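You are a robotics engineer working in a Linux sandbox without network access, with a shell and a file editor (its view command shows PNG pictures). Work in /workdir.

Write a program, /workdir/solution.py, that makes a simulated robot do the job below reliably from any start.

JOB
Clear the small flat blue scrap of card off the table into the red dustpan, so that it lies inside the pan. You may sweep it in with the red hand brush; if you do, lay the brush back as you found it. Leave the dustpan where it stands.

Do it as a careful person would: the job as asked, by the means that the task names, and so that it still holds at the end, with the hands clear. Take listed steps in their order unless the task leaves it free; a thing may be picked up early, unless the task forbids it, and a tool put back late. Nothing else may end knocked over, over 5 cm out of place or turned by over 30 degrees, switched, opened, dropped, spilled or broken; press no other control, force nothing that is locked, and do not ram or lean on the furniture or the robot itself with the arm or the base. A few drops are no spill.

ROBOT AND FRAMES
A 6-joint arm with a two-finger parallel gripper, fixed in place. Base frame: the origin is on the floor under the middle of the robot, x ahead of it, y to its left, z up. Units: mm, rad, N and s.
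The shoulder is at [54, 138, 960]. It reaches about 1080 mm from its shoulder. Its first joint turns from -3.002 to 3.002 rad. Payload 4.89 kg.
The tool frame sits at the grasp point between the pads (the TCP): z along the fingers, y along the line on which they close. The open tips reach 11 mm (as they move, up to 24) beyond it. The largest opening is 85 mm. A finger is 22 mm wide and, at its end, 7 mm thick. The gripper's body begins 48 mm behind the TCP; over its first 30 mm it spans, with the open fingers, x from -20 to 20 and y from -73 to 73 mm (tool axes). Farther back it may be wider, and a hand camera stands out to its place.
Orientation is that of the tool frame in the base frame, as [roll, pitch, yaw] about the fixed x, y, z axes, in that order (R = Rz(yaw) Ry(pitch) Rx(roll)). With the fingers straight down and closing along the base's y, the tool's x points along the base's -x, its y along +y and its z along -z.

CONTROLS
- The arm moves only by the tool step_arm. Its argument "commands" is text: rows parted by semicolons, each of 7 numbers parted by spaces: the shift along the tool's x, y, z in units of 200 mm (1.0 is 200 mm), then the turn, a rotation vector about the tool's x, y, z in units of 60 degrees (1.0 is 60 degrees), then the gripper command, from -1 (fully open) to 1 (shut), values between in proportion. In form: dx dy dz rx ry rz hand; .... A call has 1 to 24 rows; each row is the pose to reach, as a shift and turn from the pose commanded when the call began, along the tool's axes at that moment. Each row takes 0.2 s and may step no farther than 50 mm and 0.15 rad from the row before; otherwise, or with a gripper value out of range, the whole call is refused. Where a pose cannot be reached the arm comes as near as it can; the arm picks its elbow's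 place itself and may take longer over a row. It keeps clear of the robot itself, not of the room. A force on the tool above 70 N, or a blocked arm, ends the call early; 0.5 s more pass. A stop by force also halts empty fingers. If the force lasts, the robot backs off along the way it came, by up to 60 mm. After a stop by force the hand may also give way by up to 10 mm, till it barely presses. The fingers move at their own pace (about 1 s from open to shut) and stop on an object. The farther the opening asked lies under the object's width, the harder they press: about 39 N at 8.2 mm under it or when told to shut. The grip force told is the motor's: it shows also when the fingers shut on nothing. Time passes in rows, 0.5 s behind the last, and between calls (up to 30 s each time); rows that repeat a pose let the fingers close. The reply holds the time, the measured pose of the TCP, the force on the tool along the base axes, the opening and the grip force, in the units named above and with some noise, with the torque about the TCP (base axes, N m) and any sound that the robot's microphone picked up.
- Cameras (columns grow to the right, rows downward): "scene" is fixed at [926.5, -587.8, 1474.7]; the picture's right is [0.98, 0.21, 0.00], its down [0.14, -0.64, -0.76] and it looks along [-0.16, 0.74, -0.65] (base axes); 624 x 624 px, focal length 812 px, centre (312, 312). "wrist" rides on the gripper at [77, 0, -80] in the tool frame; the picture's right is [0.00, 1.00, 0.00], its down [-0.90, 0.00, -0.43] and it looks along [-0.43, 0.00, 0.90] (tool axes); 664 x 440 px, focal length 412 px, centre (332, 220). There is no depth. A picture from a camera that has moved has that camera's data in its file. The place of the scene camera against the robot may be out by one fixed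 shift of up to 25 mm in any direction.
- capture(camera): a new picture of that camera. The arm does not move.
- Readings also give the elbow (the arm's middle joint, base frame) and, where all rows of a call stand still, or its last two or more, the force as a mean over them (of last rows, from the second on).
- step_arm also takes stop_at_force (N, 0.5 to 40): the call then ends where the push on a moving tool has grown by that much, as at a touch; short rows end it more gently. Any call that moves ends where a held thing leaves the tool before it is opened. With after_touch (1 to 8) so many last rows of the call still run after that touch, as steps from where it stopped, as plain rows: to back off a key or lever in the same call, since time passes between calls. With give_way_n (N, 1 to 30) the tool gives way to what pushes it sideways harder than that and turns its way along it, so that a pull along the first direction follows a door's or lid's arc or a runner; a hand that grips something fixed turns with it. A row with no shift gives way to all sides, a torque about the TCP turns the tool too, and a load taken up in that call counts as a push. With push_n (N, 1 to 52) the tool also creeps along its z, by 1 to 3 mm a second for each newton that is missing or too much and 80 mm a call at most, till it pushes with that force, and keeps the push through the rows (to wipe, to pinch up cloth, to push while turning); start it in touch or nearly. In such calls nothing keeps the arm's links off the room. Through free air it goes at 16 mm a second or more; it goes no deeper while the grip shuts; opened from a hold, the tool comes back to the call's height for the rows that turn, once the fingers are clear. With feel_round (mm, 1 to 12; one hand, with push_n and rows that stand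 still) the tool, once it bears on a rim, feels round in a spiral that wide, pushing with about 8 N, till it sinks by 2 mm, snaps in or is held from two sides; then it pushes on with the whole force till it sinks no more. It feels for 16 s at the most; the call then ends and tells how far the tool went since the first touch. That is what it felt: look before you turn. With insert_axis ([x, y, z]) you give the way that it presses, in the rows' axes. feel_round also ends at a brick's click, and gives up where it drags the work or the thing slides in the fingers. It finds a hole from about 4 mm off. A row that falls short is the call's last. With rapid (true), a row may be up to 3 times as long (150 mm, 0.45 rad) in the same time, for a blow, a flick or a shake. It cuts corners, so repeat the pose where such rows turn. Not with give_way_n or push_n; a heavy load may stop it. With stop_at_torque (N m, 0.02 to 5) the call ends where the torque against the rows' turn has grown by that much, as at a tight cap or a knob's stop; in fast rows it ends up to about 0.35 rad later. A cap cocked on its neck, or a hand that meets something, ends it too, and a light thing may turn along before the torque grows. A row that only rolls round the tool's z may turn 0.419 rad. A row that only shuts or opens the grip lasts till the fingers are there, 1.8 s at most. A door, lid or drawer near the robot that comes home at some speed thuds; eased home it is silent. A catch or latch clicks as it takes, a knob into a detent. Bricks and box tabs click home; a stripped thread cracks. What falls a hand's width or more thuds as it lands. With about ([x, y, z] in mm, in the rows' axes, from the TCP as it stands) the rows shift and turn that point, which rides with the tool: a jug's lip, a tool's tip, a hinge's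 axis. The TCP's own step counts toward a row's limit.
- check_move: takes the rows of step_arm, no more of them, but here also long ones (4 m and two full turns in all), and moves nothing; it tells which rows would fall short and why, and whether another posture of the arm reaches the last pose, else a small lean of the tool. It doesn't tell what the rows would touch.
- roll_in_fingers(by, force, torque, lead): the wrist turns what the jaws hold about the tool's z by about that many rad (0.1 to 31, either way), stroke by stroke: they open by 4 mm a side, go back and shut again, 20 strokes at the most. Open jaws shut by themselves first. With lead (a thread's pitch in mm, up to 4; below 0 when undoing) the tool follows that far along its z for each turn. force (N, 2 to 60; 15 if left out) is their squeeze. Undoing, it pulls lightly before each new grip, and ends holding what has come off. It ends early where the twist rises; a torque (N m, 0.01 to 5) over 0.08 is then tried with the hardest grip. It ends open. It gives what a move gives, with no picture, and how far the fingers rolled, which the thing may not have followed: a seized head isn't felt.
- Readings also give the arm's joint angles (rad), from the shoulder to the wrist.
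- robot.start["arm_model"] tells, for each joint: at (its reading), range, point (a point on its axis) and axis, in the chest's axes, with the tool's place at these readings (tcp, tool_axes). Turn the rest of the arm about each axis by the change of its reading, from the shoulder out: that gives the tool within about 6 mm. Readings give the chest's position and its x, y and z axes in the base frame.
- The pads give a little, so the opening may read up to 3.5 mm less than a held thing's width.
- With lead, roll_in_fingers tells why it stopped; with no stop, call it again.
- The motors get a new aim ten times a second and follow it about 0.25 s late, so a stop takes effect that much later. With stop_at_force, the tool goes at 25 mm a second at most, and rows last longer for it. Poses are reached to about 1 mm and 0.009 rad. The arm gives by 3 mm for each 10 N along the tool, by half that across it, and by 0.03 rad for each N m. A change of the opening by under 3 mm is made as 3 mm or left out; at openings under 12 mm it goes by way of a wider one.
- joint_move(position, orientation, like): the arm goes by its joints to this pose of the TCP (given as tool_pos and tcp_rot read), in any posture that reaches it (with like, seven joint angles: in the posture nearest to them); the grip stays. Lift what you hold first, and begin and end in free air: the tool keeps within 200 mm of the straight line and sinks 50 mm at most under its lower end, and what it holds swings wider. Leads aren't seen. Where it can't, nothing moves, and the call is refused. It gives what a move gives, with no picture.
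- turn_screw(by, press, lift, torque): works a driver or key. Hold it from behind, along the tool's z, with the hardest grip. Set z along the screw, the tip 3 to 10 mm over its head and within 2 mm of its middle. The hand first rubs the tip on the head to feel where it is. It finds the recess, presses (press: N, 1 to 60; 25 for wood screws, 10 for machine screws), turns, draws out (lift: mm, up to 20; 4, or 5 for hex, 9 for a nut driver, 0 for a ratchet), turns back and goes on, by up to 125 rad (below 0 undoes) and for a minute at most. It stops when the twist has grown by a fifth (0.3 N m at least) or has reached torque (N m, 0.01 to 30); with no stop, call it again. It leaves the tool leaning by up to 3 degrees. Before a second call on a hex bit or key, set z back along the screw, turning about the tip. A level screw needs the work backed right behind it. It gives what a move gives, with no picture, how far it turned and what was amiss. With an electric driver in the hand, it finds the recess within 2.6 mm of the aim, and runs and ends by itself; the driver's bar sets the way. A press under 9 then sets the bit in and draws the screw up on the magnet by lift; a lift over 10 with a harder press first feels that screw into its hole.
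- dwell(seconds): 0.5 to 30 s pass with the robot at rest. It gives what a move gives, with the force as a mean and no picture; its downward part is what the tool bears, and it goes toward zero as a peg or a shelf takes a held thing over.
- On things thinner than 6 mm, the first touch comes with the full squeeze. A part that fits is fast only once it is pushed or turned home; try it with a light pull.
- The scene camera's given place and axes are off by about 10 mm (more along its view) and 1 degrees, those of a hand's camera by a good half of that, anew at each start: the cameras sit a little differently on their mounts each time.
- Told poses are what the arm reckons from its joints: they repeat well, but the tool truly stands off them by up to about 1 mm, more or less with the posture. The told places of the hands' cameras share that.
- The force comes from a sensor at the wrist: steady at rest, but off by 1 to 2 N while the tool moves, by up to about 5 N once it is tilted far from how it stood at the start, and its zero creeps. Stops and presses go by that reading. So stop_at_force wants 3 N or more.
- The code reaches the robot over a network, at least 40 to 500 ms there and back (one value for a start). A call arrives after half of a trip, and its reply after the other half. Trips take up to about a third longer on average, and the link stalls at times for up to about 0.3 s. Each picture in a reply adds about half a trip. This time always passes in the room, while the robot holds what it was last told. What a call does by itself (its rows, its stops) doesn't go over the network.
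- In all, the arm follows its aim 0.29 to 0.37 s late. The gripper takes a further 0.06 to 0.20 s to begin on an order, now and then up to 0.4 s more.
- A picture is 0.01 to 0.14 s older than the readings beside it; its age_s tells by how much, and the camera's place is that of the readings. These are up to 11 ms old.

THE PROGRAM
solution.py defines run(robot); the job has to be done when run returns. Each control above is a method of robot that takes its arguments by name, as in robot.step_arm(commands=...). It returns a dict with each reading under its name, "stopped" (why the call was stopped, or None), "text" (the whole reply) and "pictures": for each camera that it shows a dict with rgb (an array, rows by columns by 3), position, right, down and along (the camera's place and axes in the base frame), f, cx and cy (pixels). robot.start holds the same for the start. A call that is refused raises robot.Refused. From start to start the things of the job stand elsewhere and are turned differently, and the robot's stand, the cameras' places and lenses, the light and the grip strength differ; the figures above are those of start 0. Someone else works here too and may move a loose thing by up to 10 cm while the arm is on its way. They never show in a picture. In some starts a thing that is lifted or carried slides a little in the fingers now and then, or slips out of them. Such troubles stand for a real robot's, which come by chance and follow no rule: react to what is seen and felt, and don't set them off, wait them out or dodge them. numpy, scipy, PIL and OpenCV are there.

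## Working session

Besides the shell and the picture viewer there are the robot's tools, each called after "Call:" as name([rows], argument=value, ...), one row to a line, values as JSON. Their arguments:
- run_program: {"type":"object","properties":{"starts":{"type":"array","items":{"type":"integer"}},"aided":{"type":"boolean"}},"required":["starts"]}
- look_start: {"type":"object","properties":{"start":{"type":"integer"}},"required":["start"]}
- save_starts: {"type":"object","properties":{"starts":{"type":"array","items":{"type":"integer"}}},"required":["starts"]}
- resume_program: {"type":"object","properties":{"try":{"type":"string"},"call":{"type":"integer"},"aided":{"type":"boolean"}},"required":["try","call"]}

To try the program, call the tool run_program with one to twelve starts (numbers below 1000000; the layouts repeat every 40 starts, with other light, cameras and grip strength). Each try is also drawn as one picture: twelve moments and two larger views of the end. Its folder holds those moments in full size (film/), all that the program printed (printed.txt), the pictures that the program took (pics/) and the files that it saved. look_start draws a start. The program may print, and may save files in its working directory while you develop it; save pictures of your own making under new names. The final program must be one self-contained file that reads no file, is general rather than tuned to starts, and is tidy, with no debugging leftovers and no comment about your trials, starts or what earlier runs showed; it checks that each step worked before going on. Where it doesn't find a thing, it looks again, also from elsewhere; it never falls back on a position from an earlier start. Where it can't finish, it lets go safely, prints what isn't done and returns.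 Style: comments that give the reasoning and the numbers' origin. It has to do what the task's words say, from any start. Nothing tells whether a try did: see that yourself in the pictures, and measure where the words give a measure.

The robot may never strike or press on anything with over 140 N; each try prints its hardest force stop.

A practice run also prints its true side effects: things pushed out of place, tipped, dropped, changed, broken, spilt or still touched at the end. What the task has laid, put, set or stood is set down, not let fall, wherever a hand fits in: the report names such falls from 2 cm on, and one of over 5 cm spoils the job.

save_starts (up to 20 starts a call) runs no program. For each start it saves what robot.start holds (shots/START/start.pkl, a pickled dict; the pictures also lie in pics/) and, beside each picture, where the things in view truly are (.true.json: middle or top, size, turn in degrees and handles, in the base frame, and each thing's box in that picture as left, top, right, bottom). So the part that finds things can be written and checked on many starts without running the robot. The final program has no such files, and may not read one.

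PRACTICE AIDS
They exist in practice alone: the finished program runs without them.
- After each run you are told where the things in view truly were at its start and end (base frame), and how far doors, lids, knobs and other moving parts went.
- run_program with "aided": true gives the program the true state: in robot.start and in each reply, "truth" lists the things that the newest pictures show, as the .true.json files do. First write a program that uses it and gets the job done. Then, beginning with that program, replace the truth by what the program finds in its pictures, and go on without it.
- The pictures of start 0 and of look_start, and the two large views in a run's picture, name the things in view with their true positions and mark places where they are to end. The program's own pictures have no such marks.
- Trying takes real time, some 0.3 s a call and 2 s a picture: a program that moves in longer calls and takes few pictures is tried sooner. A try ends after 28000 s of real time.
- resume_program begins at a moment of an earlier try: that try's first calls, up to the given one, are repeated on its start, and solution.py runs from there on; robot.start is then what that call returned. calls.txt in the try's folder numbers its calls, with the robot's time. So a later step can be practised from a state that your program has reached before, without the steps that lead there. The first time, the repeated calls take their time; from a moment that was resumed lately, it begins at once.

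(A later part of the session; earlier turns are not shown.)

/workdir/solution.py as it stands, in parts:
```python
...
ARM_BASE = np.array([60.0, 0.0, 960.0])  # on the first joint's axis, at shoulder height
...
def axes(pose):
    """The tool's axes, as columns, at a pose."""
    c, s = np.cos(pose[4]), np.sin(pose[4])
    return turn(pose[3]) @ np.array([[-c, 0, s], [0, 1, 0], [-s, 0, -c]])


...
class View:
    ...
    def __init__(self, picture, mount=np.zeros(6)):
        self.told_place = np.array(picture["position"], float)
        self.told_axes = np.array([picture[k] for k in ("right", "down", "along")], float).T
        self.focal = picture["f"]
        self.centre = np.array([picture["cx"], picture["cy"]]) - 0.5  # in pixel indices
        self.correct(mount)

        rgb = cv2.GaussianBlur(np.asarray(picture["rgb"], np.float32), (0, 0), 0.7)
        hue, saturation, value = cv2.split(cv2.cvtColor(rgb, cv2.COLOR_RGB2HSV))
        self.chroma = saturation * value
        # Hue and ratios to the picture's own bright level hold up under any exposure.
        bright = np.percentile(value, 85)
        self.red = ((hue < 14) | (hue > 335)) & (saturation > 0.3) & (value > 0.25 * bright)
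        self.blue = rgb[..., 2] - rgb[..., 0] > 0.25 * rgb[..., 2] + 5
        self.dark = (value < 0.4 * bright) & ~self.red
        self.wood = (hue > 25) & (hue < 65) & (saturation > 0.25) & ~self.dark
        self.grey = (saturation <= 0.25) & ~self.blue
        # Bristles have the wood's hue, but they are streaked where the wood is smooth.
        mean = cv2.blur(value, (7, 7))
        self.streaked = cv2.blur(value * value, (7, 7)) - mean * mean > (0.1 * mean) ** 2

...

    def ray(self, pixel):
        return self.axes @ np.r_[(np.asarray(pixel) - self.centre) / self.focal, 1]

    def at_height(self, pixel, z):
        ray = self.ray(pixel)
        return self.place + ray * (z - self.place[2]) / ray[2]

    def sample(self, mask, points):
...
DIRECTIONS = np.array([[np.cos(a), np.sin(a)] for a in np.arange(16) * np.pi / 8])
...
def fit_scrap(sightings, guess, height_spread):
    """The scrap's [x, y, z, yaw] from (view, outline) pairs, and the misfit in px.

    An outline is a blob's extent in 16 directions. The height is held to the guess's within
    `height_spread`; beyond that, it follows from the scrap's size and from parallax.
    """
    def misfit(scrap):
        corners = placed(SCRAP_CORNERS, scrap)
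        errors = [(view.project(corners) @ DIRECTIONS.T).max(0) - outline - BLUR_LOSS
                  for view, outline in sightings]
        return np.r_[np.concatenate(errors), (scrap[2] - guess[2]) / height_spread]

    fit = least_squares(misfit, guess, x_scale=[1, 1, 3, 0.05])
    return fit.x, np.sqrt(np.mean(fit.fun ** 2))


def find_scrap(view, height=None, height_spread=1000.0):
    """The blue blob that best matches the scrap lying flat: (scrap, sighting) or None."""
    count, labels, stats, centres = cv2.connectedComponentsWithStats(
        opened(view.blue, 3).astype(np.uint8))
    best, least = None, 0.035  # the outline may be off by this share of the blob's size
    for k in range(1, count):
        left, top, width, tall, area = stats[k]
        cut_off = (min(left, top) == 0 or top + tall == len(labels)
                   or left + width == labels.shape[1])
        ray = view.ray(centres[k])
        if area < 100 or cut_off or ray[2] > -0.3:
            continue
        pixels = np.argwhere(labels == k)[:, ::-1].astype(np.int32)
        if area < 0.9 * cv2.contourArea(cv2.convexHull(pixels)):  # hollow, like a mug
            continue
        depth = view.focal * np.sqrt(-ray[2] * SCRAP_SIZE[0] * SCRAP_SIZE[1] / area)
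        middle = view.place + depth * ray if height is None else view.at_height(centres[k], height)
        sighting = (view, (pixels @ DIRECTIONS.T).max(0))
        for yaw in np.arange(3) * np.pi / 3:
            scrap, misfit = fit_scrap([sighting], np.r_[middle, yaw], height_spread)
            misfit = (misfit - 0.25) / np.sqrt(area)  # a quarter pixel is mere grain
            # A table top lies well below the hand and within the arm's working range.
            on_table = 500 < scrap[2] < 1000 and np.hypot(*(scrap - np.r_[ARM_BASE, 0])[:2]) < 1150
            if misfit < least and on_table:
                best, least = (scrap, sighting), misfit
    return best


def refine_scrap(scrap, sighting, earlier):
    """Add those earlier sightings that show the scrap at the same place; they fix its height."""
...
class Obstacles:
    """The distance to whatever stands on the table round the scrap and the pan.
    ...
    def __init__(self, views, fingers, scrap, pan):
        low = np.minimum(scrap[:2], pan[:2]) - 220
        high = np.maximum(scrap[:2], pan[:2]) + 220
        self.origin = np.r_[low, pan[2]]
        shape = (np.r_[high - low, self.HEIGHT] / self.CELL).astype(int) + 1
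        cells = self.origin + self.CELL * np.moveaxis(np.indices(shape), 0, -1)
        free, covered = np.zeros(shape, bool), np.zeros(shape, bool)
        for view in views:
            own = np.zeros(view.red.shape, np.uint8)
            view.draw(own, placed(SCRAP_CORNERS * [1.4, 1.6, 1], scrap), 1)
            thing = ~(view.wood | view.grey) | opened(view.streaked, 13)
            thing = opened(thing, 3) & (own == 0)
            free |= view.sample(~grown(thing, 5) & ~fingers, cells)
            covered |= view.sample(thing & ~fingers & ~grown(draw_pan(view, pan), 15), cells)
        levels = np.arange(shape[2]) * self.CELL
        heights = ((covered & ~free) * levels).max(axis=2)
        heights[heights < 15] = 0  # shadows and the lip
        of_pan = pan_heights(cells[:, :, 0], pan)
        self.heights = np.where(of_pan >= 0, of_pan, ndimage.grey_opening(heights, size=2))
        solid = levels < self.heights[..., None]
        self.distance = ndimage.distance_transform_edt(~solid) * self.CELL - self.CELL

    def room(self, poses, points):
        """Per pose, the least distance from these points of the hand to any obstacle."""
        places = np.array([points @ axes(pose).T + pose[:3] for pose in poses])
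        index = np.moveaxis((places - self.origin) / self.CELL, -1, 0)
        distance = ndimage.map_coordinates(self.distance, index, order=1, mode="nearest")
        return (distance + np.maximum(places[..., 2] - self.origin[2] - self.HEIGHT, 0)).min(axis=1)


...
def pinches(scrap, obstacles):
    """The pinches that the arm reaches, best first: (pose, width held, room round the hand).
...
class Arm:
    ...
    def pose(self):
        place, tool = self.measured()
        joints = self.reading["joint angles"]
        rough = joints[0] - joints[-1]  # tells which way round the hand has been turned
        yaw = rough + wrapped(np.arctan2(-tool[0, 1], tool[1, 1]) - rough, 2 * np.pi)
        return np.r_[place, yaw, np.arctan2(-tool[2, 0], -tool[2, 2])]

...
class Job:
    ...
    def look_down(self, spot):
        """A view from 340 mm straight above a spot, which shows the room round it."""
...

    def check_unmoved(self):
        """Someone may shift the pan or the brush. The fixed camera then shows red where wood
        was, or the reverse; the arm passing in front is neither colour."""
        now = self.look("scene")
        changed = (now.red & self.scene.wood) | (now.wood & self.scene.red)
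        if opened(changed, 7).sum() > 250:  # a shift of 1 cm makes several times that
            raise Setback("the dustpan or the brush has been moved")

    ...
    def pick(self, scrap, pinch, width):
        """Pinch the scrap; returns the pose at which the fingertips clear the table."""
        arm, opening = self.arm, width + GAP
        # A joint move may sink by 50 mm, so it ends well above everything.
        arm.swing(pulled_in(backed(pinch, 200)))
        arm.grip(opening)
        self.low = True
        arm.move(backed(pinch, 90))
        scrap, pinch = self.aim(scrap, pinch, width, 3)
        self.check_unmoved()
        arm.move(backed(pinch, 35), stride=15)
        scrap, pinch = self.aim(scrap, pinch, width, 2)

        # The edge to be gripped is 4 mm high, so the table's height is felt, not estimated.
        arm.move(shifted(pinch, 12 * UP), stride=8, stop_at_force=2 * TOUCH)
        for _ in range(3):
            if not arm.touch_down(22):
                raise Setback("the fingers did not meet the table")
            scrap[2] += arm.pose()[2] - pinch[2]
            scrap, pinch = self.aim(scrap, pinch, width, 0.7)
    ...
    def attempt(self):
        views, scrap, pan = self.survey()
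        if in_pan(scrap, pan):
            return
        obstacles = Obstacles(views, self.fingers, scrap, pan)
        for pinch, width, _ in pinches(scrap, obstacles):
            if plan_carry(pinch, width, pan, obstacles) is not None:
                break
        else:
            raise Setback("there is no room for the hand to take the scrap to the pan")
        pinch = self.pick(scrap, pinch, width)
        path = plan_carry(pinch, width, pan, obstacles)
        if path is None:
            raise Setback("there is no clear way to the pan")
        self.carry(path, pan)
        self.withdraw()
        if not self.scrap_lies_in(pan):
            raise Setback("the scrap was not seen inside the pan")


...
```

```bash
cd /workdir; python3 - <<'EOF'
s=open('solution.py').read()
def rep(a,b):
    global s
    assert s.count(a)==1,a
    s=s.replace(a,b)
rep('''    def ray(self, pixel):
        return self.axes @ np.r_[(np.asarray(pixel) - self.centre) / self.focal, 1]

    def at_height(self, pixel, z):
        ray = self.ray(pixel)
        return self.place + ray * (z - self.place[2]) / ray[2]
''','''    def ray(self, pixels):
        offsets = (np.asarray(pixels) - self.centre) / self.focal
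        return offsets @ self.axes[:, :2].T + self.axes[:, 2]

    def at_height(self, pixels, z):
        rays = self.ray(pixels)
        return self.place + rays * (z - self.place[2]) / rays[..., 2:]
''')
a=s.index("        middle = view.place + depth * ray if"); b=s.index("    return best\n\n\ndef refine_scrap")
s=s[:a]+'''        z = view.place[2] + depth * ray[2] if height is None else height
        flat = view.at_height(pixels, z)
        lengthwise = np.linalg.eigh(np.cov(flat[:, :2].T))[1][:, -1]
        guess = np.r_[flat.mean(axis=0), np.arctan2(lengthwise[1], lengthwise[0])]
        sighting = (view, (pixels @ DIRECTIONS.T).max(0))
        scrap, misfit = fit_scrap([sighting], guess, height_spread)
        misfit = (misfit - 0.25) / np.sqrt(area)  # a quarter pixel is mere grain
        # A table top lies well below the hand and within the arm's working range.
        on_table = 500 < scrap[2] < 1000 and np.hypot(*(scrap[:2] - ARM_BASE[:2])) < 1150
        if misfit < least and on_table:
            best, least = (scrap, sighting), misfit
'''+s[b:]
rep("fit = least_squares(misfit, guess, x_scale=[1, 1, 3, 0.05])\n    return fit.x,","fit = least_squares(lambda change: misfit(guess + change), np.zeros(4), x_scale=[3, 3, 9, 0.1])\n    return guess + fit.x,")
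rep("self.grey = (saturation <= 0.25) & ~self.blue","self.grey = ((saturation <= 0.25) | (self.chroma < 0.15 * bright)) & ~self.blue")
rep("free, covered = np.zeros(shape, bool), np.zeros(shape, bool)","free, covered = np.zeros(shape, bool), np.zeros(shape, int)")
rep("covered |= view.sample","covered += view.sample")
rep("heights = ((covered & ~free) * levels).max(axis=2)","heights = (((covered > 1) & ~free) * levels).max(axis=2)  # one view gives no depth")
rep('''    def room(self, poses, points):''','''    def nearest(self, spot):
        """The level vector from a spot to the nearest obstacle that the hand could meet."""
        offsets = self.origin[:2] + self.CELL * np.argwhere(self.heights > 30) - spot[:2]
        return np.r_[offsets[np.linalg.norm(offsets, axis=1).argmin()], 0]

    def room(self, poses, points):''')
rep('''        obstacles = Obstacles(views, self.fingers, scrap, pan)
        for pinch''','''        obstacles = self.map_obstacles(views, scrap, pan)
        for pinch''')
rep('''    def check_unmoved(self):''','''    def map_obstacles(self, views, scrap, pan):
        """Seen from one side only, a neighbour seems to tower over the scrap: if there is one
        within the hand's span, look from beyond it as well."""
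        obstacles = Obstacles(views, self.fingers, scrap, pan)
        toward = obstacles.nearest(scrap)
        distance = np.linalg.norm(toward)
        if distance > 130:
            return obstacles
        beyond = scrap[:3] + toward * (1 + 90 / max(distance, 1))
        return Obstacles(views + [self.look_down(beyond)], self.fingers, scrap, pan)

    def check_unmoved(self):''')
open('solution.py','w').write(s)
EOF
python3 offline.py
```

```text
1 2 [ 1.1 -1.4 -3.2] [ 0.7 -0.9 -3.5] -0.1 pan [ 0.5 -4.1 -0.1] [ 1.3  0.7 -0.3] | -1 0 [0. 0.] 22 room 0 sw 0.0 max lift 0.0 0 t 0.2 0.2 0.0
4 2 [1.4 0.3 1.1] [1.1 0.3 1.4] 0.0 pan [1.3 0.4 0.4] [0.4 0.5 0.3] | 0 17 [156.   0.] 22.0 room 26 sw 0.0 max lift 71.0 10 t 0.2 0.2 0.2
5 2 [-3.7 -0.6  3.3] [ 2.   1.  -9.5] 1.0 pan [ 1.6 -1.3  0.4] [1.6 3.1 0.1] | 3 5 [-88. -12.] 22.0 room 4 sw 0.8 max lift 17.0 0 t 0.2 0.2 0.1
7 2 [ 3.2 -0.5 -2.3] [ 2.1 -1.6 -0.5] -0.1 pan [ 1.2 -2.4 -0.4] [ 1. -2. -0.] | -1 0 [0. 0.] 22 room 0 sw 0.0 max lift 0.0 0 t 0.2 0.2 0.0
8 1 [  6.3   7.4 -12.1] [ 1.1 -2.4  4.4] 0.5 pan [ 0.2  1.4 -0.2] [ 0.4 -2.6 -0.4] | -1 0 [0. 0.] 22 room 0 sw 0.0 max lift 0.0 0 t 0.2 0.2 0.0
9 2 [-1.4 -5.1 -0. ] [ 1.1 -1.1 -9.2] -3.0 pan [ 1.9 -4.5  0.1] [-0.1  1.   0. ] | 0 32 [28.  0.] 22.0 room 61 sw 0.4 max lift 17.0 0 t 0.3 0.2 0.2
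11 2 [-3.1 -3.  -0.3] [-1.  -2.6 -5.1] -1.0 pan [-2.6 -5.5 -0.4] [ 1.7 -0.6  0.2] | 0 26 [81.  0.] 22.0 room 81 sw 0.0 max lift 17.0 0 t 0.2 0.2 0.3
13 2 [-0.6 -0.5  2.7] [-0.8  0.7  1.7] 1.2 pan [-1.1 -1.  -0.1] [-2.   0.4  0. ] | -1 0 [0. 0.] 22 room 0 sw 0.0 max lift 0.0 0 t 0.2 0.2 0.0
14 2 [-5.1 -1.   6.1] [1.3 2.1 7.7] 0.5 pan [-4.8  4.7  0.9] [3.9 2.6 0.5] | 0 10 [47.5 18. ] 22.0 room 23 sw 1.4 max lift 71.0 21 t 0.2 0.2 0.3
18 3 [-0.9  0.2  0.4] [-1.  -0.   0.7] 0.2 pan [-0.   0.1 -0.1] [-1.2  0.3 -0.1] | 0 24 [-3.8  6. ] 35.0 room 26 sw -0.8 max lift 71.0 10 t 0.2 0.2 0.2
22 2 [-3.2 -0.5 -1. ] [-0.3  0.6 -5.4] 1.3 pan [-1.5 -0.7  0.1] [-0.2  1.7 -0. ] | 0 16 [70.3  6. ] 22.0 room 56 sw 0.0 max lift 17.0 0 t 0.3 0.1 0.2
27 2 [-5.5  0.9  1.4] [ 0.3  0.9 -6.2] 2.0 pan [-0.5  1.   0.2] [-0.   1.3  0.2] | 0 4 [45. 24.] 22.0 room 5 sw -1.4 max lift 77.0 5 t 0.3 0.2 0.1
```

```bash
cd /workdir; sed -i 's/self.aim(scrap, pinch, width, 3)/self.aim(scrap, pinch, width, 6)/; s/self.aim(scrap, pinch, width, 2)/self.aim(scrap, pinch, width, 4)/' solution.py; cp solution.py core.py
cat > tail.py <<'EOF'


# DEV
import pickle as _pk
def _log(*a):
    with open('log.txt','a') as f, np.printoptions(precision=1,suppress=True,linewidth=200): print(*a,file=f)
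def _wrap(cls,name,fn):
    old=getattr(cls,name)
    def new(self,*a,**k):
        r=old(self,*a,**k); fn(self,a,r); return r
    setattr(cls,name,new)
_d=lambda p: np.r_[p[:3],np.degrees(p[3:])]
_wrap(Job,'survey',lambda s,a,r:_log('t',s.arm.reading['time_s'],'scrap',_d(r[1]),'pan',_d(r[2]),'mount',s.mount[:3]))
def _mo(s,a,r):
    _pk.dump((r.heights,r.origin,r.distance.astype(np.float16),a[1],a[2]),open('obst.pkl','wb'))
    _log(' pinches',[(*np.degrees(p[3:]).round().astype(int).tolist(),int(w),int(m)) for p,w,m in pinches(a[1],r)[:4]])
_wrap(Job,'map_obstacles',_mo)
_wrap(Job,'aim',lambda s,a,r:_log('  aim',_d(r[0]),'off',_d(r[1]-s.arm.pose())))
_wrap(Job,'pick',lambda s,a,r:_log(' picked t',s.arm.reading['time_s'],_d(r),s.arm.reading['grip_width'],s.arm.reading['grasp_force'],s.arm.reading['force']))
_oc=Job.carry
def _carry(s,path,pan):
    _log(' carry to',_d(path[-1]),'lift max %.0f'%(path[:,2].max()-s.arm.pose()[2])); return _oc(s,path,pan)
Job.carry=_carry
_wrap(Job,'set_down',lambda s,a,r:_log(' set t',s.arm.reading['time_s'],_d(s.arm.pose())))
EOF
cat core.py tail.py > solution.py
```

```text
(no output)
```

Call:
run_program(starts=[1,8,13,27], aided=true)

```text
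start 1: the program ran to its end; ended at 111 s after 75 calls; force stops 0; side effects: none; picture: runs/006_start1/film.png
truly, at the start (base frame, mm): mosquito mat middle [849.0, 297.0, 862.0], turned -165.0 degrees; dustpan top [900.0, -120.0, 865.0], turned 90.0 degrees
truly, at the end (base frame, mm): mosquito mat middle [817.0, 361.0, 862.0], turned -169.0 degrees; dustpan top [900.0, -120.0, 865.0], turned 90.0 degrees; hand brush middle [920.0, 411.0, 899.0], turned -90.0 degrees; blue mug middle [1103.0, 236.0, 906.0], turned -130.0 degrees; coffee mill middle [1175.0, 480.0, 971.0], turned -90.0 degrees; milk bottle middle [1230.0, 280.0, 954.0], turned -100.0 degrees; egg middle [1120.0, 136.0, 885.0], turned -1.0 degrees; egg middle [1120.0, 90.0, 885.0], turned 1.0 degrees; egg tray middle [1120.0, 90.0, 871.0], turned -90.0 degrees; egg middle [1120.0, 44.0, 885.0], turned 1.0 degrees
Setback: the scrap has been moved.
Setback: there is no room for the hand to take the scrap to the pan.
Setback: there is no room for the hand to take the scrap to the pan.
Setback: there is no room for the hand to take the scrap to the pan.
Setback: there is no room for the hand to take the scrap to the pan.
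Setback: there is no room for the hand to take the scrap to the pan.
Not done: the scrap could not be put into the dustpan.

start 8: the program ran to its end; ended at 109 s after 75 calls; force stops 0; side effects: none; picture: runs/006_start8/film.png
truly, at the start (base frame, mm): mosquito mat middle [856.0, 381.0, 862.0], turned -124.0 degrees; dustpan top [890.0, -166.0, 865.0], turned -93.0 degrees
truly, at the end (base frame, mm): mosquito mat middle [876.0, 456.0, 862.0], turned -121.0 degrees; dustpan top [890.0, -166.0, 865.0], turned -93.0 degrees; hand brush middle [920.0, 460.0, 899.0], turned -90.0 degrees; blue mug middle [1103.0, 286.0, 906.0], turned -130.0 degrees; coffee mill middle [1175.0, 530.0, 971.0], turned -90.0 degrees; milk bottle middle [1230.0, 330.0, 954.0], turned -100.0 degrees; egg middle [1120.0, 186.0, 885.0], turned -1.0 degrees; egg middle [1120.0, 140.0, 885.0], turned 1.0 degrees; egg tray middle [1120.0, 140.0, 871.0], turned -90.0 degrees; egg middle [1120.0, 94.0, 885.0], turned 1.0 degrees
Setback: the scrap has been moved.
Setback: there is no room for the hand to take the scrap to the pan.
Setback: there is no room for the hand to take the scrap to the pan.
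Setback: there is no room for the hand to take the scrap to the pan.
Setback: there is no room for the hand to take the scrap to the pan.
Setback: there is no room for the hand to take the scrap to the pan.
Not done: the scrap could not be put into the dustpan.

start 13: the program ran to its end; ended at 88 s after 66 calls; force stops 0; side effects: none; picture: runs/006_start13/film.png
truly, at the start (base frame, mm): mosquito mat middle [925.0, 319.0, 862.0], turned -83.0 degrees; dustpan top [850.0, -20.0, 865.0], turned 90.0 degrees
truly, at the end (base frame, mm): mosquito mat middle [925.0, 319.0, 862.0], turned -83.0 degrees; dustpan top [850.0, -20.0, 865.0], turned 90.0 degrees; hand brush middle [870.0, 510.0, 899.0], turned -90.0 degrees; blue mug middle [1053.0, 336.0, 906.0], turned -130.0 degrees; egg middle [1070.0, 236.0, 885.0], turned -1.0 degrees; egg middle [1070.0, 190.0, 885.0], turned 1.0 degrees; coffee mill middle [1125.0, 580.0, 971.0], turned -90.0 degrees; egg tray middle [1070.0, 190.0, 871.0], turned -90.0 degrees; egg middle [1070.0, 144.0, 885.0], turned 1.0 degrees
truly, parts that move: nutcracker lever turns from -100 (shut) to 6 (open) degrees: -100 at the start, -100 to -100 on the way, -100 at the end
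Setback: there is no room for the hand to take the scrap to the pan.
Setback: there is no room for the hand to take the scrap to the pan.
Setback: there is no room for the hand to take the scrap to the pan.
Setback: there is no room for the hand to take the scrap to the pan.
Setback: there is no room for the hand to take the scrap to the pan.
Setback: there is no room for the hand to take the scrap to the pan.
Not done: the scrap could not be put into the dustpan.

start 27: the program ran to its end; ended at 49 s after 36 calls; force stops 0; side effects: none; picture: runs/006_start27/film.png
truly, at the start (base frame, mm): mosquito mat middle [979.0, 274.0, 862.0], turned 43.0 degrees; dustpan top [900.0, -70.0, 865.0], turned 90.0 degrees
truly, at the end (base frame, mm): mosquito mat middle [864.0, -59.0, 866.0], turned -36.0 degrees; dustpan top [900.0, -70.0, 865.0], turned 90.0 degrees; dustpan middle [900.0, -108.0, 892.0], turned 90.0 degrees; bread basket middle [1135.0, -120.0, 897.0], turned -90.0 degrees; slice of bread middle [1133.0, -64.0, 873.0]; slice of bread middle [1132.0, -177.0, 873.0]; nutcracker lever middle [1120.0, -356.0, 1070.0], turned to -100.0 degrees (shut -100.0, open 6.0); egg middle [1120.0, 94.0, 885.0], turned 1.0 degrees; egg middle [1120.0, 140.0, 885.0], turned 1.0 degrees; egg tray middle [1120.0, 140.0, 871.0], turned -90.0 degrees; egg middle [1120.0, 186.0, 885.0], turned -1.0 degrees
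truly, parts that move: nutcracker lever turns from -100 (shut) to 6 (open) degrees: -100 at the start, -100 to -100 on the way, -100 at the end; egg boiler switch turns from -7 (shut) to 7 (open) degrees: -7 at the start, -7 to -7 on the way, -7 at the end
Done: the scrap lies inside the dustpan.
```

```bash
cd /workdir; tail -n 14 runs/006_*/log.txt
```

```text
==> runs/006_start1/log.txt <==
t 9.4 scrap [ 849.4  296.7  854.4 -165.8] pan [ 901.  -124.6  854.4   89.9] mount [ 6.1 -2.7  1.3]
 pinches [(14, 24, 22, 23), (14, 18, 22, 17), (14, 12, 22, 7)]
  aim [ 848.4  296.   858.3 -165.4] off [ 35.    8.  -77.9   0.2   0.1]
t 33.9 scrap [ 816.8  360.7  854.2 -169.4] pan [ 900.5 -124.6  854.2   89.8] mount [ 6.1 -2.7  1.3]
 pinches [(11, 6, 22, 25), (11, 12, 22, 34), (11, 0, 22, 19), (11, 18, 22, 36)]
t 52.8 scrap [ 816.8  360.9  854.  -169.7] pan [ 900.9 -124.5  854.    89.9] mount [ 6.1 -2.7  1.3]
 pinches [(10, 6, 22, 25), (10, 12, 22, 34), (10, 0, 22, 19), (10, 18, 22, 38)]
t 71.0 scrap [ 816.8  361.1  853.3 -169.2] pan [ 901.1 -125.   853.3   90. ] mount [ 6.1 -2.7  1.3]
 pinches [(11, 6, 22, 25), (11, 12, 22, 34), (11, 0, 22, 19), (11, 18, 22, 37)]
t 89.1 scrap [ 817.   361.1  853.3 -169.2] pan [ 901.4 -124.9  853.3   89.8] mount [ 6.1 -2.7  1.3]
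 pinches [(11, 6, 22, 24), (11, 12, 22, 33), (11, 0, 22, 19), (11, 18, 22, 37)]
t 107.3 scrap [ 816.8  360.9  854.  -169.2] pan [ 901.3 -124.4  854.    89.9] mount [ 6.1 -2.7  1.3]
 pinches [(11, 6, 22, 25), (11, 12, 22, 34), (11, 0, 22, 19), (11, 18, 22, 35)]

==> runs/006_start13/log.txt <==
t 11.2 scrap [924.  319.  862.7  97.2] pan [850.  -20.8 862.7  90. ] mount [ 0.6 -3.7 -1.3]
 pinches []
t 26.8 scrap [923.6 318.7 863.3  96.9] pan [850.1 -21.3 863.3  89.9] mount [ 0.6 -3.7 -1.3]
 pinches []
t 40.1 scrap [924.  318.9 862.2  96.9] pan [849.6 -21.  862.2  89.9] mount [ 0.6 -3.7 -1.3]
 pinches []
t 56.1 scrap [923.9 318.7 863.1  96.9] pan [849.5 -21.2 863.1  90. ] mount [ 0.6 -3.7 -1.3]
 pinches []
t 71.5 scrap [923.8 318.6 863.6  97. ] pan [849.6 -21.1 863.6  89.8] mount [ 0.6 -3.7 -1.3]
 pinches []
t 85.1 scrap [924.7 319.1 862.9  97. ] pan [850.  -20.9 862.9  89.9] mount [ 0.6 -3.7 -1.3]
 pinches []

==> runs/006_start27/log.txt <==
t 8.8 scrap [ 979.5  275.   853.7 -137.1] pan [899.7 -69.1 853.7  90.3] mount [ 0.4  6.2 -5.7]
 pinches [(43, 24, 22, 5), (43, 18, 22, 3), (-137, -24, 22, 5), (-137, -18, 22, 3)]
  aim [ 978.6  274.2  859.1 -136. ] off [ 26.   24.  -76.8   0.7  -0.2]
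  aim [ 978.8  274.4  859.6 -136.2] off [ 10.5  10.3 -31.9  -0.   -0.1]
  aim [ 979.   274.4  859.8 -136.1] off [-0.4  0.4 -0.8  0.  -0.2]
 picked t 27.7 [977.5 272.2 887.8  43.9  23.8] 21.8 17.2 [0.2, 0.3, -0.2]
 carry to [862.1 -57.4 904.8 -36.3  23.8] lift max 53
 set t 42.8 [862.1 -57.4 891.6 -36.5  24. ]

==> runs/006_start8/log.txt <==
t 9.8 scrap [858.1 378.2 859.8  56.5] pan [ 891.  -166.2  859.8  266.8] mount [6.6 0.8 3.2]
 pinches [(-33, 24, 35, 2), (147, -24, 35, 2)]
  aim [856.7 380.9 859.6  56.8] off [ 29.1 -17.3 -82.    0.4   0.1]
t 39.5 scrap [876.1 453.7 864.4  57.5] pan [ 890.2 -164.   864.4  267. ] mount [6.6 0.8 3.2]
 pinches []
t 54.9 scrap [877.  452.9 862.9  57.4] pan [ 890.4 -164.9  862.9  266.9] mount [6.6 0.8 3.2]
 pinches []
t 71.6 scrap [877.2 452.8 863.7  57.8] pan [ 890.8 -164.7  863.7  267. ] mount [6.6 0.8 3.2]
 pinches []
t 88.3 scrap [877.  452.7 861.4  56.9] pan [ 890.6 -165.6  861.4  266.8] mount [6.6 0.8 3.2]
 pinches []
t 105.8 scrap [877.  453.  862.7  57.5] pan [ 890.4 -164.7  862.7  267. ] mount [6.6 0.8 3.2]
 pinches []
```

```bash
cd /workdir; cat > showob.py <<'EOF'
import pickle,cv2,sys,glob,numpy as np
out=[]
for r in sys.argv[1:]:
    H,o,D,scrap,pan=pickle.load(open(r+'/obst.pkl','rb'))
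    im=cv2.resize(cv2.applyColorMap((H*1.9).astype(np.uint8),cv2.COLORMAP_JET),None,fx=3,fy=3,interpolation=cv2.INTER_NEAREST)
    cv2.circle(im,(int((scrap[1]-o[1])*.6),int((scrap[0]-o[0])*.6)),7,(255,255,255),1)
    c=np.zeros((310,660,3),np.uint8); c[:im.shape[0],:im.shape[1]]=im[:310,:660]
    f=sorted(glob.glob(r+'/pics/*wrist.png'))
    out.append(np.hstack([c]+[cv2.resize(cv2.imread(x),(468,310),interpolation=cv2.INTER_AREA) for x in f[-2:]]))
cv2.imwrite('/tmp/a.png',np.vstack(out))
EOF
python3 showob.py runs/006_start1 runs/006_start8 runs/006_start13
```

```text
(no output)
```

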